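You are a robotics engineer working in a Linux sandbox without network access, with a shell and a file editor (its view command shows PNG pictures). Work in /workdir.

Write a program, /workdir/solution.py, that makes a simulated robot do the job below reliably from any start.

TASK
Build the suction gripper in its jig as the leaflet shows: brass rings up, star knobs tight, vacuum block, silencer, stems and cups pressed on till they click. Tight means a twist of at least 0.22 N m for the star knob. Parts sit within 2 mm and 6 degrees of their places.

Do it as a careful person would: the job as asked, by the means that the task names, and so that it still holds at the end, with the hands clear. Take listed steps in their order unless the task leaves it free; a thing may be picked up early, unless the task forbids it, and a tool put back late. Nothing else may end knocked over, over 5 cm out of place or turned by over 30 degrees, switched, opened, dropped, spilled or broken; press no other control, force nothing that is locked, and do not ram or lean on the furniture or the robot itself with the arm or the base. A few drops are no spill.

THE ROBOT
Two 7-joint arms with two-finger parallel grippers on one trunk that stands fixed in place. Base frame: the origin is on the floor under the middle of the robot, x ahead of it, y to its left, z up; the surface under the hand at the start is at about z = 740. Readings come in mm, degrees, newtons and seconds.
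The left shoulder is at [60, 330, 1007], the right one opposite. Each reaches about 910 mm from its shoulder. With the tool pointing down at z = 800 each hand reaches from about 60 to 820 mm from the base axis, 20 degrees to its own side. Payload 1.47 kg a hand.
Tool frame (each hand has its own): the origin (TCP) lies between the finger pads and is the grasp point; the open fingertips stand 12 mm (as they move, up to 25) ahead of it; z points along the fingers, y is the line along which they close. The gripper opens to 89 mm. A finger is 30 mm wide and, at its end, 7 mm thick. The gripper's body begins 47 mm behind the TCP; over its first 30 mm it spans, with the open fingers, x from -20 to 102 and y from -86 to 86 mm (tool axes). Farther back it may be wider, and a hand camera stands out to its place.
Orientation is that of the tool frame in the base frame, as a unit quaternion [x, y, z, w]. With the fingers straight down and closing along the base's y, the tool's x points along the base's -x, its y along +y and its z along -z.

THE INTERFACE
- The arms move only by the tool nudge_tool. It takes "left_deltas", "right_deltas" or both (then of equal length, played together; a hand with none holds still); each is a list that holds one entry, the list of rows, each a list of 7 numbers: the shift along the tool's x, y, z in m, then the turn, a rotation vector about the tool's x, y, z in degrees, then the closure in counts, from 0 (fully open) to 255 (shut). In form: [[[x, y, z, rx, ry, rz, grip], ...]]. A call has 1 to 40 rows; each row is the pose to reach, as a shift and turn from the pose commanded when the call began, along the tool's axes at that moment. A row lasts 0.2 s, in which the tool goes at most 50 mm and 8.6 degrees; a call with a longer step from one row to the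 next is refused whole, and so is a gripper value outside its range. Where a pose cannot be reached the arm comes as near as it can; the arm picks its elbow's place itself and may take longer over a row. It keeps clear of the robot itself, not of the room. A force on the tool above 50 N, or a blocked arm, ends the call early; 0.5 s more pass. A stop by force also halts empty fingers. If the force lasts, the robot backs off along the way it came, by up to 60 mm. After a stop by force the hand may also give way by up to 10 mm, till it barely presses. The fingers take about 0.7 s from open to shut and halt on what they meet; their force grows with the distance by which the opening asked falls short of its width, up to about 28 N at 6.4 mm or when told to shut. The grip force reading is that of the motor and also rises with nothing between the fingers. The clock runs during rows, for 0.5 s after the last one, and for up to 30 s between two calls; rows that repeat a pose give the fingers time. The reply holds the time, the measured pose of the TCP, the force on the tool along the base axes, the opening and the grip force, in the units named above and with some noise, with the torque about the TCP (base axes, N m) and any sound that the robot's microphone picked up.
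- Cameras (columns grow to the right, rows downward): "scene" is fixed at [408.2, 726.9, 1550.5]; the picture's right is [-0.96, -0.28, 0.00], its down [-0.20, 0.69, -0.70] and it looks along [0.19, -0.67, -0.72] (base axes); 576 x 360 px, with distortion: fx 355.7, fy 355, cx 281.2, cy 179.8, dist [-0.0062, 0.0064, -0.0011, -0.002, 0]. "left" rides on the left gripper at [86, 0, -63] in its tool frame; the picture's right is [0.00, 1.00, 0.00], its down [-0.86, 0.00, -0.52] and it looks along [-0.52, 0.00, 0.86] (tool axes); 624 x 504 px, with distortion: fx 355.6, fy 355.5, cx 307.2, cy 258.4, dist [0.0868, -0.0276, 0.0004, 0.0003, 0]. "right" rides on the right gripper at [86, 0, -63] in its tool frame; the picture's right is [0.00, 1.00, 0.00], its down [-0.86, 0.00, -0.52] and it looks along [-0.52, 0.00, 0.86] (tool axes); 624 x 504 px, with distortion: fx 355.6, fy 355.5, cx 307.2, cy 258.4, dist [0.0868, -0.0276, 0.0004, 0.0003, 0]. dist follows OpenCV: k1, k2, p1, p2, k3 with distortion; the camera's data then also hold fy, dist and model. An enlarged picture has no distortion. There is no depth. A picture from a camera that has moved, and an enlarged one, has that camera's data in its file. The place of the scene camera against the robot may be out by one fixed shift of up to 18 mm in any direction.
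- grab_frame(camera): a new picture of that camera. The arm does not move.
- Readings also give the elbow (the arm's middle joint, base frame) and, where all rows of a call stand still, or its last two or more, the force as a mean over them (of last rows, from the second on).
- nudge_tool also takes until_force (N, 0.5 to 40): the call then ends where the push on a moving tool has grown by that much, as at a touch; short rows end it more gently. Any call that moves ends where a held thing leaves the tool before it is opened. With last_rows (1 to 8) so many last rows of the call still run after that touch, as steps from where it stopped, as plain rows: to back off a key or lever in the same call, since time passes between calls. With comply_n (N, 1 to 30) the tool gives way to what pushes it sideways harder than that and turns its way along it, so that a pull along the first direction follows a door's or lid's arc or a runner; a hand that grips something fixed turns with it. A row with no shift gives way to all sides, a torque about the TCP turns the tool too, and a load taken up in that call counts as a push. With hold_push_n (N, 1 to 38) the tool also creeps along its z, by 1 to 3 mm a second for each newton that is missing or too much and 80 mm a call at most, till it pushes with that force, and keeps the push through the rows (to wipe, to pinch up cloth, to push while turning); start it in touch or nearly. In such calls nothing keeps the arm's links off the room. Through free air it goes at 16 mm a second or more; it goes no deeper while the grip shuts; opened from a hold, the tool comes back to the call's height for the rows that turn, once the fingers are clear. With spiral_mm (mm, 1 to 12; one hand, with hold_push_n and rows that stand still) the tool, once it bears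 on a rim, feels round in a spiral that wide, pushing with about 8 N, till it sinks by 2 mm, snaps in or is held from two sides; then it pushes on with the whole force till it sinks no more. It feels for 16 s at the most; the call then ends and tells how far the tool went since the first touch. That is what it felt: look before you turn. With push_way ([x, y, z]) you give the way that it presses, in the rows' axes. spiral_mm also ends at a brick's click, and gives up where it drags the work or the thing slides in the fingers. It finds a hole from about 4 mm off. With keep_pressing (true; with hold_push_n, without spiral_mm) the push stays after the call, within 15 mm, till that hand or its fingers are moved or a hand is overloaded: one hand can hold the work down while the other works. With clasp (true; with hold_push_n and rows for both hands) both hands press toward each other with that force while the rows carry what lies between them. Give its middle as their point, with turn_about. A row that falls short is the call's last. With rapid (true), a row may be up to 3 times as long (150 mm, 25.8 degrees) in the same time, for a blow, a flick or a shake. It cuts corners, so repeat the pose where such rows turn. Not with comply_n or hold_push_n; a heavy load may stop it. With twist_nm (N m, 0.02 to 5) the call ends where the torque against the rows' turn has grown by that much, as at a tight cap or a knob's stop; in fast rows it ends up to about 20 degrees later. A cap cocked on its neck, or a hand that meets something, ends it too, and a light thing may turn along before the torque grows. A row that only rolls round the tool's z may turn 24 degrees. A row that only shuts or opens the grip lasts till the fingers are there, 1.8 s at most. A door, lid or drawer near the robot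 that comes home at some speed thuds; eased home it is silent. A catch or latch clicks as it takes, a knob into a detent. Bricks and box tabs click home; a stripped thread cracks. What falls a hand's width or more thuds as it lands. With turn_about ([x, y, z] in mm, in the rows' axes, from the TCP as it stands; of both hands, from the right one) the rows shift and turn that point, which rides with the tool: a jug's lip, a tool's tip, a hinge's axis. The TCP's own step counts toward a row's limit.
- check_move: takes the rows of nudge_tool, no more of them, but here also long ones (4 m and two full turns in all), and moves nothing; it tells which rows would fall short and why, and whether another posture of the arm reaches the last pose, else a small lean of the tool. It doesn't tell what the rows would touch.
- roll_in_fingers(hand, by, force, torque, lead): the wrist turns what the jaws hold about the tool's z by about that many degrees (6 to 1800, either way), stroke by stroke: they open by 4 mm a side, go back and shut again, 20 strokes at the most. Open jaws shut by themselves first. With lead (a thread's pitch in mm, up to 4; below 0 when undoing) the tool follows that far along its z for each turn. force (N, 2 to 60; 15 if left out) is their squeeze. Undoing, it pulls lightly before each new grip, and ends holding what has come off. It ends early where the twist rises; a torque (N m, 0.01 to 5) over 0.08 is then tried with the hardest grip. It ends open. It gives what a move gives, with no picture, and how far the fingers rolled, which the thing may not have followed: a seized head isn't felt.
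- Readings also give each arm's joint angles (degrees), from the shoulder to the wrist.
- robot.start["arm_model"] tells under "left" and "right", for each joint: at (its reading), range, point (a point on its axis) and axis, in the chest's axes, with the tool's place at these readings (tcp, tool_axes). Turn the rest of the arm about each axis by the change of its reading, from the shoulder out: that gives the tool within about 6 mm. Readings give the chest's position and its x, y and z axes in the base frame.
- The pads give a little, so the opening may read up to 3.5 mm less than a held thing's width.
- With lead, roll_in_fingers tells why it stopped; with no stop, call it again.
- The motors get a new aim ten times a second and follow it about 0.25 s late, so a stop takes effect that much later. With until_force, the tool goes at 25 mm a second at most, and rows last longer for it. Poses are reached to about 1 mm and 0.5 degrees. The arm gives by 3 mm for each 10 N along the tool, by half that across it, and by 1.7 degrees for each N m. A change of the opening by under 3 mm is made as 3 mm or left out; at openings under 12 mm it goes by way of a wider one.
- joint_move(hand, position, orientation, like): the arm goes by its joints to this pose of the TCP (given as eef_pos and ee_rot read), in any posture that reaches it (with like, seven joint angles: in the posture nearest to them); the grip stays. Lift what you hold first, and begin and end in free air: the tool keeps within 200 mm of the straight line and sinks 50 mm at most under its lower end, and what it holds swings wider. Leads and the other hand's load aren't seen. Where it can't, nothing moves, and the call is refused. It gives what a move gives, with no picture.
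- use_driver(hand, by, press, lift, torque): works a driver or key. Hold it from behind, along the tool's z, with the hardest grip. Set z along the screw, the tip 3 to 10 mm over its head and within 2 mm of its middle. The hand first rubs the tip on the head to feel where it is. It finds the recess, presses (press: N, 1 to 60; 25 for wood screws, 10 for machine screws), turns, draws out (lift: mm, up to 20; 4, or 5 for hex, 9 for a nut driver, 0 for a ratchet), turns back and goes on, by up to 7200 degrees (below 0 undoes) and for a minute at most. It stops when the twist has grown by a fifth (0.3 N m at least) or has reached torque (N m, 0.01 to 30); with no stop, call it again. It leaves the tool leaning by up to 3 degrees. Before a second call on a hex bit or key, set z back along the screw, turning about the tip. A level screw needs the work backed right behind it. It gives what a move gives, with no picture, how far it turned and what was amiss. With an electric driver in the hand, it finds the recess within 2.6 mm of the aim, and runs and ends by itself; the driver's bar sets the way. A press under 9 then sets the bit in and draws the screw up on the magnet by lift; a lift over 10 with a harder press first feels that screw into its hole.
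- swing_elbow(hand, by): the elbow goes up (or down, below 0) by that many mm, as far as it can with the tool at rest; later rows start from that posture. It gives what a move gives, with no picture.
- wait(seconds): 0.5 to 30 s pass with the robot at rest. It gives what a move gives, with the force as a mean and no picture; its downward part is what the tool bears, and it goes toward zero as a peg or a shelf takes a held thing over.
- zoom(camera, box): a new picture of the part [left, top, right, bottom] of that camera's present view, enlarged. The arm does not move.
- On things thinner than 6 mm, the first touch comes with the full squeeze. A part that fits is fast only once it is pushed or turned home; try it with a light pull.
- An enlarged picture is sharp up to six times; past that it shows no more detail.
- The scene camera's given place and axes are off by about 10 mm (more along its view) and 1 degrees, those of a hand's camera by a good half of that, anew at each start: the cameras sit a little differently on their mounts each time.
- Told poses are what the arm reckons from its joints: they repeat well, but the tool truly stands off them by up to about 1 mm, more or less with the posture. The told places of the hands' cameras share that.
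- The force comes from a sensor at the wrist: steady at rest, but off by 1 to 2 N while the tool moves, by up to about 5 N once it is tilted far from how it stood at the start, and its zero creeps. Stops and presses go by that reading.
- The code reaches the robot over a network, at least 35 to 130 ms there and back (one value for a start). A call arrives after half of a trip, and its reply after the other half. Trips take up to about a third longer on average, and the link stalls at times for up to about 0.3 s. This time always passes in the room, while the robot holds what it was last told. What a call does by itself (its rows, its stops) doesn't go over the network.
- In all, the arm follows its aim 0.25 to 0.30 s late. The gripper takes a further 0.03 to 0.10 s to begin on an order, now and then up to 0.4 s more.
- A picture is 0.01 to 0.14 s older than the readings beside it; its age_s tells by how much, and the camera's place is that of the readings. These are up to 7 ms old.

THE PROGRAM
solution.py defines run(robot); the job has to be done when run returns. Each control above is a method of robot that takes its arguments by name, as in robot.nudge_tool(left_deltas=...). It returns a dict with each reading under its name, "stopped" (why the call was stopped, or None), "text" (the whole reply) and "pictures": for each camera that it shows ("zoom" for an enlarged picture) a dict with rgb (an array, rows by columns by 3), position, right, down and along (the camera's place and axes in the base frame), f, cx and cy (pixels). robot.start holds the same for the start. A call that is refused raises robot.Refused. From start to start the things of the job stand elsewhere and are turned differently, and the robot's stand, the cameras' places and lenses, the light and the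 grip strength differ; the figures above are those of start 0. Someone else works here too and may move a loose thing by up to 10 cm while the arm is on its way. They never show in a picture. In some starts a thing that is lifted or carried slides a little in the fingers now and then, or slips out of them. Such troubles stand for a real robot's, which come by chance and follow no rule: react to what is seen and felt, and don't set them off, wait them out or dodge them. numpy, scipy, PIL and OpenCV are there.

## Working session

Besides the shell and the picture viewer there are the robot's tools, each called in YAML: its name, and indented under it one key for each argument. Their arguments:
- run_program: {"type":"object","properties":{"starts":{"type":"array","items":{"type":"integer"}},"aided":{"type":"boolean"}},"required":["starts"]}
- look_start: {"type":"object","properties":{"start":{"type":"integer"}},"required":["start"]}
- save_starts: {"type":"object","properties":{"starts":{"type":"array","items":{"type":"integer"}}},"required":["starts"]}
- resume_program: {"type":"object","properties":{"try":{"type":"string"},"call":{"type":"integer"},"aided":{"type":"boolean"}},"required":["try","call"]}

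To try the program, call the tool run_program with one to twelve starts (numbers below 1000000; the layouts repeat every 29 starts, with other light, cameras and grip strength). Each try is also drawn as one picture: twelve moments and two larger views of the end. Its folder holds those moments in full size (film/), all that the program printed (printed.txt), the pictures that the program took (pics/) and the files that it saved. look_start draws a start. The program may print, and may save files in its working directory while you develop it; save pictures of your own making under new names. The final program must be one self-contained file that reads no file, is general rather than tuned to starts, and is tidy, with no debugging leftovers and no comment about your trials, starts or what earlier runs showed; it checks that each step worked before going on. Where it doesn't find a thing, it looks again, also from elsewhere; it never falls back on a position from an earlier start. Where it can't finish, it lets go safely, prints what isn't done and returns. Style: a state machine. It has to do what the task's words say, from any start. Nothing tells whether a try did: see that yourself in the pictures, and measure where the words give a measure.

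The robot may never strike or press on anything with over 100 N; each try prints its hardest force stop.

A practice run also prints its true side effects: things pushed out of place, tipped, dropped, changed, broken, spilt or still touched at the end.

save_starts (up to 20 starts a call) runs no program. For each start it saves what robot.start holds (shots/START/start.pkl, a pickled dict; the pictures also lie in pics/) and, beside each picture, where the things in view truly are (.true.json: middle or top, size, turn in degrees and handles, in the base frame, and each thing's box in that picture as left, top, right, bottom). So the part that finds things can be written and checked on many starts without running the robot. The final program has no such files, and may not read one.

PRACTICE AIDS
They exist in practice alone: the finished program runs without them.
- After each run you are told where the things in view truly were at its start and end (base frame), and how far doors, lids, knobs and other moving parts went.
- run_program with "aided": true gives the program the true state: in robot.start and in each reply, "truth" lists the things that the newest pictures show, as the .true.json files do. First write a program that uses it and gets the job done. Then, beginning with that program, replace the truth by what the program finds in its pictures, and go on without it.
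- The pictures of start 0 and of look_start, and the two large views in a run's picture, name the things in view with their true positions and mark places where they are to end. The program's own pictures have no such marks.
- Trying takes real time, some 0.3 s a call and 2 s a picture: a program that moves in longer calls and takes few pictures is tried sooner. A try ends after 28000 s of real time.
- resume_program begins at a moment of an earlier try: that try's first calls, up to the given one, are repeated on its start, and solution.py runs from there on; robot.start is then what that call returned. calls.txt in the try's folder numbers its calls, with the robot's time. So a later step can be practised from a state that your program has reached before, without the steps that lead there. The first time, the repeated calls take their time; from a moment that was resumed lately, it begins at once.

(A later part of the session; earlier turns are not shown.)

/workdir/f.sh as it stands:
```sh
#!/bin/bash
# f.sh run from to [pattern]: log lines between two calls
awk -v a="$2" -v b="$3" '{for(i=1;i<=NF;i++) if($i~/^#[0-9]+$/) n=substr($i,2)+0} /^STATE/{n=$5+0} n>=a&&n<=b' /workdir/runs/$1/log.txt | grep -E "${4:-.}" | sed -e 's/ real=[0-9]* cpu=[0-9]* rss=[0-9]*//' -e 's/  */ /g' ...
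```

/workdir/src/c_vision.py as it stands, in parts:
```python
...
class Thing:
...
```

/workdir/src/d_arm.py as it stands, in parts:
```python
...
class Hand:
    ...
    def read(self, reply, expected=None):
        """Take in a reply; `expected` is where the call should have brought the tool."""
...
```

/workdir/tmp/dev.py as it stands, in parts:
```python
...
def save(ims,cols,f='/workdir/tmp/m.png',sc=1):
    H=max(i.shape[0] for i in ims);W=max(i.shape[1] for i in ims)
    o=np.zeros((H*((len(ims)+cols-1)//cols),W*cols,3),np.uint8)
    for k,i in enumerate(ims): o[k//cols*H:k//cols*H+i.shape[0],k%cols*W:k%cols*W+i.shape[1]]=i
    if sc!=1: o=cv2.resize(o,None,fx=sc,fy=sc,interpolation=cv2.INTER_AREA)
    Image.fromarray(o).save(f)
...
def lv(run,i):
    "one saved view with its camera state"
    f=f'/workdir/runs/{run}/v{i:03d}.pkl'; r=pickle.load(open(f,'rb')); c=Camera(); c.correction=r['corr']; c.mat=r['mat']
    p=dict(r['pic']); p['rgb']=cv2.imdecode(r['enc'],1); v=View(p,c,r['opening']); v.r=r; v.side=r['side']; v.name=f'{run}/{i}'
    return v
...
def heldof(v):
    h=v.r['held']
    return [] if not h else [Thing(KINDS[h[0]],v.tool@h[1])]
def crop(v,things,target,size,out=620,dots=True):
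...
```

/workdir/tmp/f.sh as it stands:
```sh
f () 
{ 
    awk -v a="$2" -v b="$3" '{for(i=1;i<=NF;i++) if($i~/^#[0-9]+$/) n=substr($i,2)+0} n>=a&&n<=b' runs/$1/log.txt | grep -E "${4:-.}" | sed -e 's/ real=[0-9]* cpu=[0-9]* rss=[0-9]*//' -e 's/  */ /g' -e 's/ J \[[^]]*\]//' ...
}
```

```bash
cd /workdir && ./f.sh 024_start11 392 470 | head -120
```

```text
STATE choose t=847.3 call 392 
STATE pick t=847.3 call 392 cup stem l at [639. -59. 749.] q 0.81 tilt 0 w 18/30 sw 0 cost 1.7 least 1.0 -> seat [591. 37. 792.] tilt 92 op 30 sw 0 cost 1.4
 855.6 #393 r drive [ 338.8 -450. 1051.2] err [-0.2 -0. -0.4] F [-0.2 0.4 0.3] op 0.0 
 859.5 #394 l drive [641.7 -59.8 837. ] err [-0. 0.2 0.5] F [-0.6 -0.9 -0.3] op 13.5 
 861.5 #395 l move_fingers [641.7 -59.8 837. ] err [-0. 0.2 0.4] F [-0.6 -0.9 -0.3] op 29.5 
 view 104 left 
 view 105 left zoom
 CONFIRM cup stem q 0.82 moved 1.5 truth d [-0.1 -2.7 0.4] tilt 92
 862.9 #398 l pick [639.8 -59.2 820.7] err [-0.7 -0. -0.8] F [-0.7 -1. -0.3] op 29.5 
 865.9 #399 l pick [640.5 -59.3 766.8] err [ 0. -0.1 0.3] F [-0.9 -0.7 -0.2] op 29.5 
 867.5 #400 l move_fingers [640.5 -59.3 766.8] err [ 0. -0.1 0.2] F [-0.9 -0.9 -0.2] op 17.5 
 868.9 #401 l pick [640.5 -59.2 821.1] err [ 0. 0. -0.5] F [-0.7 -0.9 -0.4] op 0.0: the held thing left the tool
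SETBACK Dropped('a part slipped out of the fingers')
STATE recover t=868.9 call 401 Dropped('a part slipped out of the fingers')
 870.1 #402 l move_fingers [640.6 -59.1 821. ] err [ 0.1 0.1 -0.1] F [-0.7 -0.9 -0.3] op 12.0 
 871.7 #403 l recover [640.5 -58.9 861.5] err [-0. 0.3 0.4] F [-0.6 -0.8 -0.4] op 12.0 
STATE search t=871.7 call 403 
 874.5 #404 l drive [ 637.7 -17.3 1001.6] err [-0.4 -0. 0. ] F [-0.7 -1. -0.5] op 12.0 
 view 106 left 
 view 107 left zoom
 CONFIRM 
 view 108 left zoom
 FOUND {} stem:0.93 ncer:0.83 lock:0.91 knob:0.97 knob:0.96 arm:0.96 arm:0.86 beam:0.92 jig:0.77 cup:0.99 cup:0.74 cup:0.74 cup:0.73 stem:0.76 stem:0.74 stem:0.78 rack:4.52 bin:1.29 flet:2.8
STATE choose t=874.5 call 407 
STATE pick t=874.5 call 407 cup stem r at [673. -73. 749.] q 0.78 tilt 10 w 16/28 sw 0 cost 3.2 least 1.0 -> seat [591. 37. 792.] tilt 82 op 28 sw 0 cost 0.8
 886.1 #408 l drive [ 338.5 449.5 1051. ] err [-0.5 -0.5 -0.6] F [-0.4 -1. -0.1] op 12.0 
 888.9 #409 r drive [646.1 -60. 838. ] err [0.4 1. 0.5] F [-0.7 0.3 0.4] op 0.0 
 890.2 #410 r move_fingers [645.6 -60.9 837.4] err [-0.2 -0.2 -0.3] F [-0.7 0. 0.5] op 28.0 
 view 109 right 
 view 110 right zoom
 CONFIRM cup stem q 0.85 moved 3.3 truth d [-2.8 -1.3 0.5] tilt 92
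 891.8 #413 r pick [649.8 -65. 822.7] err [-0.2 -0.6 -0. ] F [-0.7 0. 0.4] op 28.0 
 894.8 #414 r pick [658.9 -68.5 768.5] err [ 0.2 -0.1 -0.1] F [-0.8 -0.4 0.2] op 28.0 
 896.0 #415 r move_fingers [658.9 -68.5 768.8] err [ 0.1 -0.1 0.2] F [-1. -0.3 0.8] op 15.5 
 897.6 #416 r pick [659.1 -68.4 823.3] err [ 0.3 0. -0.3] F [-0.7 0. 0.2] op 15.5 
STATE insert t=897.6 call 416 
 899.0 #417 r drive [658.3 -69. 891.8] err [-0.3 -0.3 -1.4] F [-0.1 0.2 -0.4] op 15.5 
 901.4 #418 r drive [601.6 18.6 970.2] err [-0.2 -0.1 0.5] F [-0.7 -0.1 0.1] op 15.5 
 902.5 #419 r drive [601.7 19.1 899.2] err [ 0.1 0.4 -0.5] F [-0.4 -0.1 0.2] op 15.5 
 903.9 #420 r insert [601.5 18.4 865.6] err [-0.1 -0.3 0.4] F [-0.5 0.2 0.1] op 15.5 
 view 111 right 
 view 112 right zoom
 HELD cup stem shift [-3.7 0.2 3.1] turn [-0.1 7.7 -0.3] q 0.78 truth d [ 1. -4.1 1.9] tilt 1
 DRIFT [0.05, 0.05, -1.25, -0.13, 0.19, 0.03] q 0.81 beam [-0.4 0.1 0. 0. -0. -0.2]
 905.5 #423 r insert [601.9 18.9 870.7] err [ 0.1 -0.1 0.2] F [-0.1 0. -0.1] op 15.5 
 view 113 right 
 view 114 right zoom
 HELD cup stem shift [ 0.1 0.1 -0.2] turn [-0. 0. -0.] q 0.80 truth d [ 1. -3.8 2.6] tilt 9
 DRIFT [0.39, 0.2, -1.12, -0.03, 0.02, 0.03] q 0.98 beam [-0.4 -0.1 0. 0. -0. -0.2]
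 907.3 #426 r sinks_in [602. 18.9 851.6] err [ 0.2 -0.1 -0.2] F [0. 0. 0.1] op 15.5 
 908.9 #427 r sinks_in [602.3 19.3 846.8] err [0.5 0.3 9.5] F [-0.5 0.3 1.8] op 15.5: TOUCH
 909.9 #428 r sinks_in [601.4 18.5 851.2] err [-0.4 -0.5 -0.6] F [-0.4 0. 0.1] op 15.5 
 SINK cup stem False [-0.4 -0.5]
 911.1 #429 r insert [601.5 18.7 870.7] err [-0.3 -0.3 -0.1] F [-0.3 0. -0.3] op 15.5 
 view 115 right 
 view 116 right zoom
 HELD cup stem shift [ 0.2 0. -0.1] turn [0. 0. 0.] q 0.76 truth d [ 0.5 -4.6 2.5] tilt 10
 DRIFT [0.47, 0.18, -0.92, -0.01, -0.09, 0.07] q 0.98 beam [-0.5 -0.2 0. 0. -0. -0.3]
 912.9 #432 r sinks_in [601. 18.8 851.8] err [-0.6 -0.1 -0.3] F [-0.6 -0.2 -0.1] op 15.5 
 914.6 #433 r sinks_in [601.4 19.2 847. ] err [-0.2 0.3 9.4] F [-0.6 0.3 2. ] op 15.5: TOUCH
 915.6 #434 r sinks_in [601.3 18.7 851.4] err [-0.3 -0.2 -0.7] F [-0.4 0. -0.3] op 15.5 
 SINK cup stem False [-0.3 -0.2]
 916.6 #435 r sinks_in [602.8 18.7 851.5] err [-0.2 -0.2 -0.6] F [-0.3 -0.2 -0.5] op 15.5 
 918.1 #436 r sinks_in [602.9 19.1 846.9] err [-0.1 0.2 9.3] F [-0.3 -0.1 1.5] op 15.5: TOUCH
 919.1 #437 r sinks_in [602.4 19. 851.4] err [-0.6 0.1 -0.7] F [-0.1 -0.1 -0.3] op 15.5 
 SINK cup stem False [-0.6 0.1]
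 920.1 #438 r sinks_in [602.6 20.3 852.3] err [0. 0.4 0.2] F [ 0. 0.1 -0.2] op 15.5 
 921.7 #439 r sinks_in [602.7 20.1 847. ] err [0.1 0.2 9.4] F [-0.4 0. 1.2] op 15.5: TOUCH
 922.7 #440 r sinks_in [602.4 20.2 851.5] err [-0.2 0.3 -0.6] F [-0.3 -0.1 -0.2] op 15.5 
 SINK cup stem False [-0.2 0.3]
 923.7 #441 r sinks_in [601.7 20.5 852.3] err [0.1 0.2 0.2] F [-0.4 -0.1 0. ] op 15.5 
 925.4 #442 r sinks_in [601.6 20.4 846.5] err [0. 0.1 8.9] F [-0.7 -0.2 1.7] op 15.5: TOUCH
 926.4 #443 r sinks_in [601. 20.1 851.9] err [-0.6 -0.2 -0.2] F [-0.5 -0.1 -0.2] op 15.5 
 SINK cup stem False [-0.6 -0.2]
 927.4 #444 r sinks_in [600.9 20. 851.7] err [ 0.3 0.1 -0.4] F [-0.5 -0.2 -0.2] op 15.5 
 929.0 #445 r sinks_in [600.8 19.7 846.7] err [ 0.2 -0.2 9.1] F [-0.3 0.2 1.4] op 15.5: TOUCH
 930.0 #446 r sinks_in [600. 20.6 851.6] err [-0.6 0.7 -0.5] F [-0.1 -0.1 -0.5] op 15.5 
 SINK cup stem False [-0.6 0.7]
 931.0 #447 r sinks_in [599.4 18.5 852. ] err [-0.8 -0.4 -0.1] F [-0.2 0.2 -0.2] op 15.5 
 932.7 #448 r sinks_in [599.8 18.9 846.8] err [-0.4 -0. 9.2] F [-1. -0.2 1.6] op 15.5: TOUCH
 933.7 #449 r sinks_in [600. 18.8 851.6] err [-0.2 -0.1 -0.5] F [-0.2 -0.1 0. ] op 15.5 
 SINK cup stem False [-0.2 -0.1]
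 934.7 #450 r sinks_in [601.1 17.6 851.9] err [ 0.5 -0.4 -0.2] F [-0.1 0. -0.1] op 15.5 
 936.3 #451 r sinks_in [601.4 17.7 847.2] err [ 0.8 -0.3 9.6] F [-0.4 0.1 1.7] op 15.5: TOUCH
 937.3 #452 r sinks_in [599.8 17.8 851.2] err [-0.8 -0.2 -0.9] F [-0.1 0.1 -0.3] op 15.5 
 SINK cup stem False [-0.8 -0.2]
 938.5 #453 r sinks_in [601.1 17.5 852.3] err [-0.5 -0. 0.2] F [ 0.1 -0.2 -0.1] op 15.5 
 940.1 #454 r sinks_in [601.4 17.8 847.2] err [-0.2 0.3 9.6] F [-0.6 0.2 2. ] op 15.5: TOUCH
 941.1 #455 r sinks_in [601.1 17.8 851.3] err [-0.5 0.3 -0.8] F [-0.2 -0.1 0.1] op 15.5 
 SINK cup stem False [-0.5 0.3]
 942.1 #456 r sinks_in [602.1 17.5 852.2] err [-0.5 -0.5 0.1] F [-0.3 0.1 0. ] op 15.5 
 943.6 #457 r sinks_in [602.5 18.7 846.9] err [-0.1 0.7 9.3] F [-0.4 0.5 1.7] op 15.5: TOUCH
 944.6 #458 r sinks_in [602. 17.3 851.7] err [-0.6 -0.7 -0.4] F [-0.1 0. 0.1] op 15.5 
 SINK cup stem False [-0.6 -0.7]
 945.8 #459 r insert [601.8 18. 871.1] err [ 0.2 -0.9 0. ] F [-0.5 -0.1 0. ] op 15.5 
 view 117 right 
 view 118 right zoom
 HELD cup stem shift [ 0.1 -0. -0.2] turn [ 0. -0.1 0.1] q 0.77 truth d [ 0.4 -3.6 2.3] tilt 10
 DRIFT [0.32, 0.15, -1.15, 0.02, -0.13, 0.19] q 0.85 beam [-0.5 -0.4 0. 0. -0. -0.3]
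 947.6 #462 r sinks_in [601.8 18.6 851.9] err [ 0.5 -0.5 0.2] F [-0.1 0. 0.3] op 15.5 
 949.2 #463 r sinks_in [602. 19.1 846.7] err [0.7 0. 9.5] F [-0.7 0.4 1.6] op 15.5: TOUCH
 950.3 #464 r sinks_in [600.1 18.8 850.3] err [-1.2 -0.3 -1.4] F [-0.5 -0.4 -0.3] op 15.5 
 SINK cup stem False [-1.2 -0.3]
 951.3 #465 r sinks_in [603.6 18.3 852.1] err [-0.4 -0.8 0.4] F [-0.5 0.1 0.2] op 15.5 
 952.9 #466 r sinks_in [603.9 19.2 846.8] err [-0.1 0.1 9.6] F [-0.7 -0.3 1.1] op 15.5: TOUCH
 953.9 #467 r sinks_in [603.9 19.3 851.5] err [-0.1 0.2 -0.2] F [-0.2 0.1 0. ] op 15.5 
 SINK cup stem False [-0.1 0.2]
 954.9 #468 r sinks_in [603. 20.4 851.6] err [-0.6 -0. -0.1] F [-0.1 0.1 -0.2] op 15.5 
 956.4 #469 r sinks_in [603.4 20.5 846.6] err [-0.2 0.1 9.4] F [-0.8 -0.1 1.6] op 15.5: TOUCH
 957.4 #470 r sinks_in [603.8 20. 850.9] err [ 0.2 -0.4 -0.8] F [-0.3 0.2 0. ] op 15.5 
 SINK cup stem False [ 0.2 -0.4]
```

```bash
cd /workdir && cat > tmp/a1.py <<'E'
exec(open('/workdir/tmp/dev.py').read())
ims=[]
for i in (59,63,112,114):
    v=lv('024_start11',i); h=heldof(lv('024_start11',i+2))[0]; h=Thing(h.kind,v.tool@lv('024_start11',i+2).r['held'][1])
    ims.append(crop(v,[h],h.centre,90,560))
save(ims,2)
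E
python3 tmp/a1.py; cat src/c_vision.py | sed -n 1,520p
```

```text
# ------------------------------------------------------------------ vision

MOUNT = shift(86, 0, -63)
MOUNT[:3, :3] = np.array([[0, 1, 0], [-0.8558, 0, -0.5173], [-0.5173, 0, 0.8558]]).T
DIRECTIONS = 8


@dataclass(eq=False)
class Thing:
    kind: Kind
    pose: np.ndarray
    quality: float = 0.0

    @property
    def shape(self):
        return self.kind.shape

    @property
    def centre(self):
        return apply(self.pose, self.shape.centre)

    def hides(self, points, eye, grow=0.5):
        back = inv(self.pose)
        return self.shape.hides(apply(back, points), apply(back, eye), grow)


class Camera:
    """What is learnt about one hand camera: the error of its told place, and the mat's colour in it."""

    def __init__(self):
        self.correction = np.eye(4)
        self.mat = None

    def learn_colour(self, rgb):
        logs = np.log(cv2.GaussianBlur(rgb.astype(np.float32), (0, 0), 1.5) + 4)[::3, ::3].reshape(-1, 3)
        red, blue = logs[:, 0] - logs[:, 1], logs[:, 2] - logs[:, 1]
        green = (red < -0.08) & (red > -0.5) & (red + blue < -0.14) & (blue < 0.08) & (logs[:, 1] > 4)
        if green.mean() > 0.25 or self.mat is None:
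            self.mat = np.median(logs[green if green.any() else ~green], axis=0)


class View:
    """One picture of a hand camera."""

    def __init__(self, picture, camera, opening):
        self.rgb = np.ascontiguousarray(picture['rgb'])
        self.camera = camera
        self.gripper = gripper_shape(round(opening))
        self.told = shift(*picture['position'])
        self.told[:3, :3] = Rotation.from_matrix(np.array([picture[k] for k in ('right', 'down', 'along')]).T).as_matrix()
        self.focal = np.array([picture['f'], picture.get('fy', picture['f'])])
        self.middle = np.array([picture['cx'], picture['cy']])
        self.wide = 'dist' in picture
        self.dist = picture['dist'] if self.wide else np.zeros(5)
        self.tool = self.told @ inv(MOUNT)
        soft = cv2.GaussianBlur(np.sqrt(self.rgb.astype(np.float32) / 255), (0, 0), 0.8)
        self.noise = float(np.median(np.linalg.norm(soft[::3, 2:] - soft[::3, :-2], axis=2))) / 2
        self.soft = (soft * 65000).astype(np.uint16)
        self.levels, self.tracked = {}, {}

    @property
    def pose(self):
        return self.told @ self.camera.correction

    @property
    def eye(self):
        return self.pose[:3, 3]

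    def scale(self, point):
        """Pixels to the mm at a point."""
        return self.focal[0] / np.linalg.norm(point - self.eye)

    def rebase(self, move):
        """Take it that the hand truly stood elsewhere, by that move."""
        self.told, self.tool = move @ self.told, move @ self.tool

    def pixels(self, points):
        """Pixels of points in the camera's frame."""
        depth = np.maximum(points[..., 2], 1e-3)
        x, y = np.clip(points[..., 0] / depth, -1.5, 1.5), np.clip(points[..., 1] / depth, -1.5, 1.5)
        k1, k2, p1, p2, _ = self.dist
        r2 = x * x + y * y
        k = 1 + k1 * r2 + k2 * r2 * r2
        bent = [x * k + 2 * p1 * x * y + p2 * (r2 + 2 * x * x), y * k + 2 * p2 * x * y + p1 * (r2 + 2 * y * y)]
        return self.middle + self.focal * np.stack(bent, -1)

    def sample(self, pixels):
        """The root of the smoothed colour, from 0 to 1, at a table of pixels."""
        values = cv2.remap(self.soft, pixels.astype(np.float32), None, cv2.INTER_LINEAR, borderMode=cv2.BORDER_REPLICATE)
        return values / np.float32(65000)

    def inside(self, pixels, border=3):
        return within(pixels, border, np.array(self.rgb.shape[1::-1]) - 1 - border)

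    def behind_fingers(self, points, grow=1.5):
        back = inv(self.tool)
        lens = apply(back, self.eye)
        points = apply(back, points)
        return self.gripper.hides(points, lens + 30 * unit(points - lens)[:, None], grow)

    def shows(self, points, hiders=()):
        """Which points of the room lie in the picture with nothing before them."""
        seen = self.inside(self.pixels(apply(inv(self.pose), points))) & ~self.behind_fingers(points)
        for thing in hiders:
            along = unit(points - self.eye)
            close = seen & (np.linalg.norm(np.cross(thing.centre - self.eye, along), axis=1) < thing.shape.radius + 2)
            seen[close] = ~thing.hides(points[close], self.eye)
        return seen

    def colours(self, rgb):
        """The colour classes, as bits, of smoothed pixel values."""
        logs = np.log(rgb + 4) - self.camera.mat
        a, b = logs[..., 0] - logs[..., 1] - 0.17, logs[..., 2] - logs[..., 1] - 0.09
        light = logs.max(-1)
        mat = (a < -0.085) & (a > -0.4) & (a + b < -0.15) & (b > -0.25) & (light > -1.3)
        classes = {MAT: mat,
                   GREY: (a > -0.11) & (a < 0.16) & (np.abs(b) < 0.2) & (a + b > -0.19) & (light > -0.9),
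                   DARK: (np.abs(a) < 0.3) & (np.abs(b) < 0.3) & (light < -0.55) & ~mat,
                   RED: (a > 0.35) & (b > -0.45 * a),
                   ORANGE: (a > 0.3) & (b < -0.45 * a) & (b > -2.2 * a),
                   YELLOW: (a > 0) & (a < 0.55) & (b < -0.3) & (b < -1.5 * a),
                   BLUE: (b > 0.2) & (a < -0.03),
                   CREAM: (a > 0.02) & (a < 0.25) & (b < -0.1) & (b > -0.45) & (light > -0.3)}
        return sum(mask.astype(np.uint8) * np.uint8(bit) for bit, mask in classes.items())

    def level(self, distance, grain):
        """The picture prepared for searching, with pixels of about `grain` mm at that distance."""
        shrink = 1.5 ** max(0, round(np.log(grain * self.focal[0] / distance) / np.log(1.5)))
        if shrink not in self.levels:
            self.levels[shrink] = Level(self, shrink)
        return self.levels[shrink]


class Level:
    """A shrunk, undistorted picture as colour classes and edge strength by direction."""

    def __init__(self, view, shrink):
        self.focal, self.middle = view.focal / shrink, view.middle / shrink
        self.size = np.round(np.array(view.rgb.shape[1::-1]) / shrink).astype(int)
        rays = self.rays(*np.indices(self.size[::-1]))
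        source = view.pixels(rays).astype(np.float32)
        rgb = cv2.remap(cv2.GaussianBlur(view.rgb.astype(np.float32), (0, 0), 0.55 * shrink + 0.2), source, None,
                        cv2.INTER_LINEAR, borderMode=cv2.BORDER_REPLICATE)
        blocked = np.array([view.behind_fingers(apply(view.pose, 200 * row), 2.0) for row in rays[1::3, 1::3]], np.uint8)
        self.valid = view.inside(source, 1) & (cv2.resize(blocked, tuple(self.size)) == 0)
        self.valid[[0, -1]] = self.valid[:, [0, -1]] = False
        self.colours = view.colours(rgb) * self.valid
        soft = np.sqrt(rgb / 255)
        dx, dy = cv2.Sobel(soft, -1, 1, 0, scale=1 / 8), cv2.Sobel(soft, -1, 0, 1, scale=1 / 8)
        angles = np.linspace(0, np.pi, DIRECTIONS, endpoint=False, dtype=np.float32)
        across = np.stack([np.linalg.norm(dy * np.cos(t) - dx * np.sin(t), axis=2) for t in angles], -1)
        floor = float(0.004 + 1.5 * view.noise / shrink)
        strength = np.clip((across - 1.2 * np.roll(across, DIRECTIONS // 2, -1) - floor) / 0.025, 0, 1)
        self.corners = cv2.dilate(np.minimum(*np.split(cv2.blur(strength, (15, 15)), 2, -1)).max(-1), np.ones((5, 5))) > 0.035
        self.edges = (255 * (0.7 * cv2.dilate(strength, np.ones((3, 3))) + 0.3 * strength)).astype(np.uint8)

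    def rays(self, v, u):
        return np.stack([*((np.array([u, v]).T - self.middle) / self.focal).T, np.ones(u.shape)], -1)

    def cells(self, points):
        uv = np.rint(self.middle + self.focal * points[..., :2] / np.maximum(points[..., 2:], 1e-3))
        uv = np.clip(uv, 0, self.size - 1).astype(np.int32)
        return uv[..., 1], uv[..., 0]


def thin(count, limit):
    return np.linspace(0, count - 1, min(count, limit)).astype(int)


def visible_skin(shape, eye, limit):
    pick = np.flatnonzero(shape.colours)
    pick = pick[thin(len(pick), 3 * limit)]
    pick = pick[~shape.hides(shape.skin[pick], eye)]
    return shape.skin[pick], shape.colours[pick]


def sweep(view, shape, pose, offsets, grain, count=90):
    """Evidence, from -0.5 to 0.5, that the shape stands at the pose shifted by each of the offsets."""
    back = inv(view.pose)
    placed = back @ pose
    level = view.level(np.linalg.norm(apply(placed, shape.centre)), grain)
    eye = inv(placed)[:3, 3]
    points, tangents = shape.edges(eye)
    pick = thin(len(points), count)
    points, tangents = apply(placed, points[pick]), tangents[pick] @ placed[:3, :3].T
    flat = tangents[:, :2] * points[:, 2:] - points[:, :2] * tangents[:, 2:]
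    direction = np.rint(np.arctan2(flat[:, 1], flat[:, 0]) * DIRECTIONS / np.pi).astype(int) % DIRECTIONS
    moves = (offsets @ back[:3, :3].T).astype(np.float32)[:, None]
    v, u = level.cells(points.astype(np.float32) + moves)
    evidence = ((level.edges[v, u, direction] / np.float32(255) - 0.3) * level.valid[v, u]).mean(1)
    skin, colours = visible_skin(shape, eye, 25)
    if len(skin):
        v, u = level.cells(apply(placed, skin).astype(np.float32) + moves)
        evidence += 0.6 * ((((level.colours[v, u] & colours) > 0) - 0.7) * level.valid[v, u]).mean(1)
    return evidence


def match_edges(view, placed, points, tangents, reach):
    """For each edge point: the edge's normal in the picture, the nearest real edge and its strength."""
    pixels = view.pixels(apply(placed, points))
    along = unit(view.pixels(apply(placed, points + 0.1 * tangents)) - pixels)
    normals = np.c_[-along[:, 1], along[:, 0]]
    steps = np.arange(-np.ceil(2.5 * reach + 2), np.ceil(2.5 * reach + 2) + 0.1, 0.5)
    line = pixels[:, None] + normals[:, None] * steps[None, :, None]
    profile = sum(view.sample(line + side * along[:, None]) for side in (-1.5, 0, 1.5)) / 3
    slope, steps = np.linalg.norm(profile[:, 2:] - profile[:, :-2], axis=2), steps[1:-1]
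    peaks = (slope[:, 1:-1] > slope[:, :-2]) & (slope[:, 1:-1] >= slope[:, 2:]) & (slope[:, 1:-1] > 0.008 + 1.5 * view.noise)
    merit = peaks * np.minimum(slope[:, 1:-1], 0.05) * np.exp(-0.5 * (steps[1:-1] / reach) ** 2)
    best, rows = merit.argmax(1) + 1, np.arange(len(points))
    before, top, after = slope[rows, best - 1], slope[rows, best], slope[rows, best + 1]
    found = merit.max(1) > 0
    offsets = found * (steps[best] + 0.25 * (before - after) / np.minimum(before - 2 * top + after, -1e-6))
    return normals, pixels + normals * offsets[:, None], offsets, found * np.minimum(top / 0.04, 1)


def visible_edges(view, thing, hiders):
    points, tangents = thing.shape.edges(apply(inv(thing.pose), view.eye))
    seen = view.shows(apply(thing.pose, points), hiders) if len(points) else np.zeros(0, bool)
    return points[seen], tangents[seen], seen.mean() if len(points) else 0.0


def adjust(things, views, model, spread, slack, hiders=()):
    """Fit the parameters x of model(x) -> (move of the things, move of the camera) to the pictures' edges."""
    spread = np.asarray(spread, float)
    x = np.zeros(len(spread))
    for stage, reach_mm in enumerate(slack * np.array([1, 0.7, 0.5, 0.35, 0.25, 0.15, 0.1])):
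        moves = [model(x + 1e-3 * e) for e in [0 * x, *np.eye(len(x))]]
        residuals, slopes, scales = [], [], []
        for view, thing in itertools.product(views, things):
            placed = [inv(view.pose @ camera) @ move @ thing.pose for move, camera in moves]
            if stage in (0, 3):
                others = [Thing(t.kind, moves[0][0] @ t.pose) for t in things if t is not thing] + list(hiders)
                view.tracked[thing] = visible_edges(view, Thing(thing.kind, view.pose @ placed[0]), others)
            points, tangents, _ = view.tracked[thing]
            if len(points) < 5:
                continue
            reach = max(1.2, reach_mm * view.focal[0] / np.linalg.norm(apply(placed[0], points).mean(0)))
            normals, targets, _, weights = match_edges(view, placed[0], points, tangents, reach)
            errors = np.array([dot(view.pixels(apply(p, points)) - targets, normals) * weights for p in placed])
            residuals.append(errors[0])
            slopes.append((errors[1:] - errors[0]).T / 1e-3)
            scales.append(np.full(len(points), max(reach / 2.5, 0.6)))
        if not residuals:
            break
        r, jacobian, scale = np.concatenate(residuals), np.vstack(slopes), np.concatenate(scales)
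        step = np.zeros(len(x))
        for _ in range(6):
            w = 0.25 / (scale ** 2 + (r + jacobian @ step) ** 2)
            step = -np.linalg.solve(jacobian.T @ (jacobian * w[:, None]) + np.diag(spread ** -2.0),
                                    jacobian.T @ (w * r) + x / spread ** 2)
        x = x + step
    for view in views:
        view.tracked.clear()
    return model(x)


def fit(things, views, spread, slack=3.0, hiders=(), axes=UPRIGHT):
    """The move that lays the things on the pictures; spread is its likely size along and about the axes."""
    pivot = axes.copy()
    pivot[:3, 3] = things[0].centre
    back = inv(pivot)
    return adjust(things, views, lambda x: (pivot @ small(x) @ back, UPRIGHT), spread, slack, hiders)[0]


def judge(thing, view, hiders=()):
    """How well the picture agrees with the thing (0 to 1), and how much of the thing it can show."""
    points, tangents, share = visible_edges(view, thing, hiders)
    if len(points) < 8:
        return 0.0, 0.0
    placed = inv(view.pose) @ thing.pose
    tolerance = max(1.0, 0.5 * view.scale(thing.centre))
    _, _, offsets, weights = match_edges(view, placed, points, tangents, tolerance)
    quality = np.mean((np.abs(offsets) < tolerance) * np.minimum(2 * weights, 1))
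    skin, colours = visible_skin(thing.shape, inv(placed)[:3, 3], 60)
    seen = view.shows(apply(thing.pose, skin), hiders) if len(skin) else np.zeros(0, bool)
    if seen.sum() > 3:
        rgb = 255 * view.sample(view.pixels(apply(placed, skin[seen]))[None]) ** 2
        quality *= min(1.0, np.mean(view.colours(rgb) & colours[seen] > 0) / 0.8)
    return float(quality), share


def spots(view, level, mask, height):
    """Where the rays of the marked pixels meet the level plane at that height."""
    rays = level.rays(*np.nonzero(mask)) @ view.pose[:3, :3].T
    rays = rays[rays[:, 2] < -0.45 * np.linalg.norm(rays, axis=1)]
    return view.eye + rays * ((height - view.eye[2]) / rays[:, 2:])


def key_spots(view, kind, height, pitch):
    """Grid points at which the picture has the colour and the corners to hold the middle of such a thing."""
    distance = (view.eye[2] - height) / max(-view.pose[2, 2], 0.5)
    level = view.level(distance, 1.2)
    reach = 2 * round(kind.key_reach * level.focal[0] / distance) + 1
    mask = cv2.dilate((level.colours & kind.key > 0).astype(np.uint8), np.ones((reach, reach))) > 0
    if kind.key & METAL:
        mask &= level.corners
    points = spots(view, level, mask & level.valid, height)
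    cells = np.unique(np.rint(points[:, :2] / pitch), axis=0)
    return np.c_[cells * pitch, np.full(len(cells), height)]


def resting(rest, shape, support):
    """The pose of a resting thing whose middle is over the origin."""
    pose = shift(z=support) @ rest
    pose[:2, 3] -= apply(pose, shape.centre)[:2]
    return pose


def guesses(view, kind, rest, support, allowed, limit):
    """The most likely places in one picture, as (evidence, pose)."""
    start = resting(rest, kind.shape, support)
    grain = max(1.2, kind.shape.radius / 50)
    points = key_spots(view, kind, apply(start, kind.shape.centre)[2], 1.7 * grain)
    points = points[allowed(view, points)] * [1, 1, 0]
    period = kind.period if abs(rest[2, 2]) > 0.999 else 360
    yaws = np.linspace(0, period, max(1, int(period * kind.shape.radius / (230 * grain))), endpoint=False)
    evidence = np.zeros((len(yaws), len(points)))
    tiles = np.unique(np.floor(points / (70 * grain)), axis=0, return_inverse=True)[1].ravel()
    for tile in np.unique(tiles):
        middle = points[tiles == tile].mean(0)
        for row, yaw in zip(evidence, yaws):
            row[tiles == tile] = sweep(view, kind.shape, shift(*middle) @ turn(z=yaw) @ start, points[tiles == tile] - middle, grain)
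    found, best = [], evidence.max(0)
    while len(found) < limit and len(best) and best.max() > 0.05:
        i = best.argmax()
        found.append((best[i], shift(*points[i]) @ turn(z=yaws[evidence[:, i].argmax()]) @ start))
        best[np.linalg.norm(points - points[i], axis=1) < 0.6 * kind.shape.radius] = 0
    return found


def rib_guesses(view, kind, rest, support, allowed, limit):
    """The places at which one picture shows the ribs of a lying stem, as (evidence, pose)."""
    pitch, spacing, height = 0.6, 3.0, support + 14
    level = view.level(400, 6.0)
    points = spots(view, level, level.valid, height)
    points = points[np.linalg.norm(points - view.eye, axis=1) < 0.95 * view.focal[0]]
    if len(points) < 10:
        return []
    x, y = np.meshgrid(*(np.arange(low, high, pitch) for low, high in zip(points.min(0)[:2], points.max(0)[:2])))
    plane = np.stack([x, y, height + 0 * x], -1)
    source = view.pixels(apply(inv(view.pose), plane))
    flat = view.sample(source).mean(2)
    fine = (flat - cv2.GaussianBlur(flat, (0, 0), 2.0)) * view.inside(source)
    u, v = np.meshgrid(*[pitch * np.arange(-20, 21)] * 2)
    yaws, evidence = np.arange(0, 180, 10), []
    for yaw in np.radians(yaws):
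        along, across = u * np.cos(yaw) + v * np.sin(yaw), v * np.cos(yaw) - u * np.sin(yaw)
        window = np.exp(-0.5 * ((along / 6) ** 2 + (across / 2.5) ** 2))
        window /= window.sum()
        waves = [cv2.filter2D(fine, -1, window * wave(2 * np.pi * along / spacing)) for wave in (np.cos, np.sin)]
        evidence.append(np.hypot(*waves) / (np.sqrt(np.abs(cv2.filter2D(fine ** 2, -1, window))) + 0.006))
    best = np.max(evidence, axis=0)
    peaks = (best > 0.17) & (best == cv2.dilate(best, np.ones((25, 25))))
    points, turns, marks = plane[peaks], yaws[np.array(evidence)[:, peaks].argmax(0)], best[peaks]
    start = resting(rest, kind.shape, support)
    order = [i for i in np.argsort(-marks) if allowed(view, points[[i]])[0]]
    return [(marks[i], shift(*points[i, :2]) @ turn(z=turns[i]) @ start) for i in order[:limit]]


def best_view(thing, views, hiders):
    """The picture that shows the thing best, if any shows enough of it."""
    shares = [visible_edges(view, thing, hiders)[2] for view in views]
    merits = [share ** 3 * view.scale(thing.centre) for view, share in zip(views, shares)]
    best = int(np.argmax(merits))
    return views[best] if shares[best] > 0.35 else None


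def settle(thing, view, hiders, slack=2.0, lift=0.1, lean=0.05):
    """The thing fitted to the picture; by default as one that rests on a level surface."""
    spread = (slack, slack, lift, lean, lean, 60 * slack / thing.shape.radius)
    result = Thing(thing.kind, fit([thing], [view], spread, slack, hiders) @ thing.pose)
    quality, share = judge(result, view, hiders)
    result.quality = quality * min(1.0, share / 0.6)
    return result


def about(point, move):
    return shift(*point) @ move @ shift(*-np.asarray(point))


def grid(*ticks):
    return np.array(list(itertools.product(*ticks)), float)


def sharpen(thing, view, turns, offsets):
    """The best of the thing's poses after one of the turns (about its middle) and one of the shifts."""
    poses = [about(thing.centre, move) @ thing.pose for move in turns]
    grain = max(0.6, thing.shape.radius / 90)
    evidence = np.array([sweep(view, thing.shape, pose, offsets, grain, 160) for pose in poses])
    row, column = np.unravel_index(evidence.argmax(), evidence.shape)
    return Thing(thing.kind, shift(*offsets[column]) @ poses[row])


def spun(thing, view):
    """A knob turned about its axis to where the picture shows its lobes; other things as they are."""
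    if thing.kind is not KNOB:
        return thing
    return sharpen(thing, view, [turn(*thing.pose[:3, 2] * a) for a in range(-30, 30, 5)], grid((-1, 0, 1), (-1, 0, 1), [0]))


def grounded(thing, eye, others):
    """The thing slid along the line of sight till it lies on the bench or on another thing."""
    ray, skin = unit(thing.centre - eye), apply(thing.pose, thing.shape.skin)
    near = [t for t in others if np.linalg.norm(t.centre - thing.centre) < t.shape.radius + thing.shape.radius]
    for step in np.arange(-15, 15.1, 0.5):
        points = skin + step * ray
        if points[:, 2].min() < TABLE or any(t.shape.distance(apply(inv(t.pose), points)).min() < -1.2 for t in near):
            break
    return Thing(thing.kind, shift(*step * ray) @ thing.pose)


def tumbled(thing, view, hiders):
    """The thing fitted to the picture as one that may lean on something."""
    leans, offsets = np.arange(-24, 25, 8), grid(np.arange(-4, 5), np.arange(-4, 5), [0])
    thing = sharpen(thing, view, [turn(*angles) for angles in grid(leans, leans, (-8, 0, 8))], offsets)
    thing = grounded(settle(thing, view, hiders, 2.5, 3.0, 6.0), view.eye, hiders)
    return settle(thing, view, hiders, 1.0, 0.1, 3.0)


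def locate(thing, views, hiders):
    """A resting thing whose place is roughly known, fitted to the best picture; a lying one may be end for end."""
    view = best_view(thing, views, hiders)
    if view is None:
        return Thing(thing.kind, thing.pose, 0.0)
    standing = abs(thing.pose[2, 2]) > 0.9
    turns = [0] if standing and not thing.kind.period else np.arange(-2, 3) * 100 / thing.shape.radius
    offsets = grid(np.arange(-7, 8), np.arange(-7, 8), [0])
    starts = [sharpen(thing, view, [turn(z=end + a) for a in turns], offsets) for end in ((0,) if standing else (0, 180))]
    options = [settle(spun(start, view), view, hiders) for start in (thing, *starts)]
    best = max(options, key=lambda t: t.quality)
    if 0.2 < best.quality < 0.8 and view.scale(best.centre) > 3:
        leaning = max((tumbled(option, view, hiders) for option in options[1:]), key=lambda t: t.quality)
        return leaning if leaning.quality > max(best.quality + 0.12, 0.6) else best
    return best


def seated(thing, views, hiders):
    """A part that has been put in a seat, fitted to the pictures: as it should stand, or else high or leaning."""
    lean, view = 60 / thing.shape.radius, views[-1]
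    high = sharpen(thing, view, [UPRIGHT], grid([0], [0], np.arange(-8, 8.1, 0.5)))
    options = []
    for start, spread, slack, favour in ((thing, (1, 1, 0.01, 0.01, 0.01, 1), 2.0, 0.15),
                                         (high, (0.5, 0.5, 1.5, lean, lean, 1), 1.5, 0.05),
                                         (thing, (3, 3, 3, 3 * lean, 3 * lean, 3), 5.0, 0.0)):
        start = spun(start, view)
        seen = Thing(thing.kind, fit([start], views, spread, slack, hiders) @ start.pose)
        seen.quality = judge(seen, view, hiders)[0]
        options.append((seen.quality + favour, seen))
    return max(options, key=lambda option: option[0])[1]


def search(kind, rest, views, known, allowed, support=TABLE, tries=4):
    """Things of a kind that lie a certain way in the pictures, apart from the known ones."""
    def free(view, points):
        keep = allowed(points)
        keep[keep] = view.shows(points[keep], known)
        return keep

    scouts = [view for view in views if view.wide == (kind.shape.radius > 40)] or views
    guesser = rib_guesses if kind is STEM else guesses
    ranked = [guess for view in scouts for guess in guesser(view, kind, rest, support, free, tries)]
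    found = []
    for _, pose in sorted(ranked, key=lambda guess: -guess[0]):
        thing = Thing(kind, pose)
        if len(found) < tries and all(np.linalg.norm(thing.centre - t.centre) > 0.5 * kind.shape.radius for t in found):
            found.append(locate(thing, views, known))
    return found


def overlap(a, b):
    if np.linalg.norm(a.centre - b.centre) > a.shape.radius + b.shape.radius:
        return False
    return bool(np.mean(b.shape.distance(apply(inv(b.pose) @ a.pose, a.shape.skin)) < -1.0) > 0.08
                or np.linalg.norm(a.centre - b.centre) < 6)


def sweep_region(kind, views, middle, extent, yaws, grain):
    """The best place for a large fixed thing within a region, by all the pictures together."""
    xs, ys = (np.arange(-e, e + 1, 1.7 * grain) for e in extent)
    offsets = np.array([(x, y, 0) for x in xs for y in ys])
    poses = [shift(middle[0], middle[1], TABLE) @ turn(z=yaw) for yaw in yaws]
    evidence = np.array([sum(sweep(view, kind.shape, pose, offsets, grain) for view in views) for pose in poses])
    row, column = np.unravel_index(evidence.argmax(), evidence.shape)
    return Thing(kind, shift(*offsets[column]) @ poses[row], float(evidence.max()))


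def calibrate(camera, views, jig):
    """Learn how a camera truly sits on its hand from pictures of the jig; gives the jig's place."""
    def model(x):
        return jig.pose @ shift(x[6], x[7]) @ turn(z=x[8]) @ inv(jig.pose), small(x)

    def errors(x):
        move, correction = model(x)
        gaps = [apply(inv(view.pose @ correction) @ move @ jig.pose, corners) - seen for view, seen in sightings]
        return np.r_[np.ravel(gaps), x / spread]

    spread = np.array([6, 6, 6, 1, 1, 1, 20, 20, 3.0])
    jig = Thing(JIG, shift(*jig.pose[:2, 3], TABLE) @ turn(z=wrap(heading(jig.pose[:, 0]), 180)))
    corners, sightings = np.array([(x, y, 20) for x in (-50, 50) for y in (-100, 100)]), []
    for view in views:
        rough = sweep_region(JIG, [view], jig.pose[:3, 3], (30, 30), heading(jig.pose[:, 0]) + np.arange(-4, 5, 2), 2.0)
        rough.pose = fit([rough], [view], (4, 4, 6, 1, 1, 2), 4.0) @ rough.pose
        if judge(rough, view)[0] > 0.45:
            sightings.append((view, apply(inv(view.pose) @ rough.pose, corners)))
    if len(sightings) < 3:
        return Thing(JIG, jig.pose, 0.0)
    move, correction = model(least_squares(errors, np.zeros(9), loss='soft_l1').x)
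    for slack in (3.0, 1.5):
        jig, camera.correction = Thing(JIG, move @ jig.pose), camera.correction @ correction
        move, correction = adjust([jig], views, model, spread, slack)
    jig, camera.correction = Thing(JIG, move @ jig.pose), camera.correction @ correction
    jig.quality = float(np.median([judge(jig, view)[0] for view in views]))
    return jig
```

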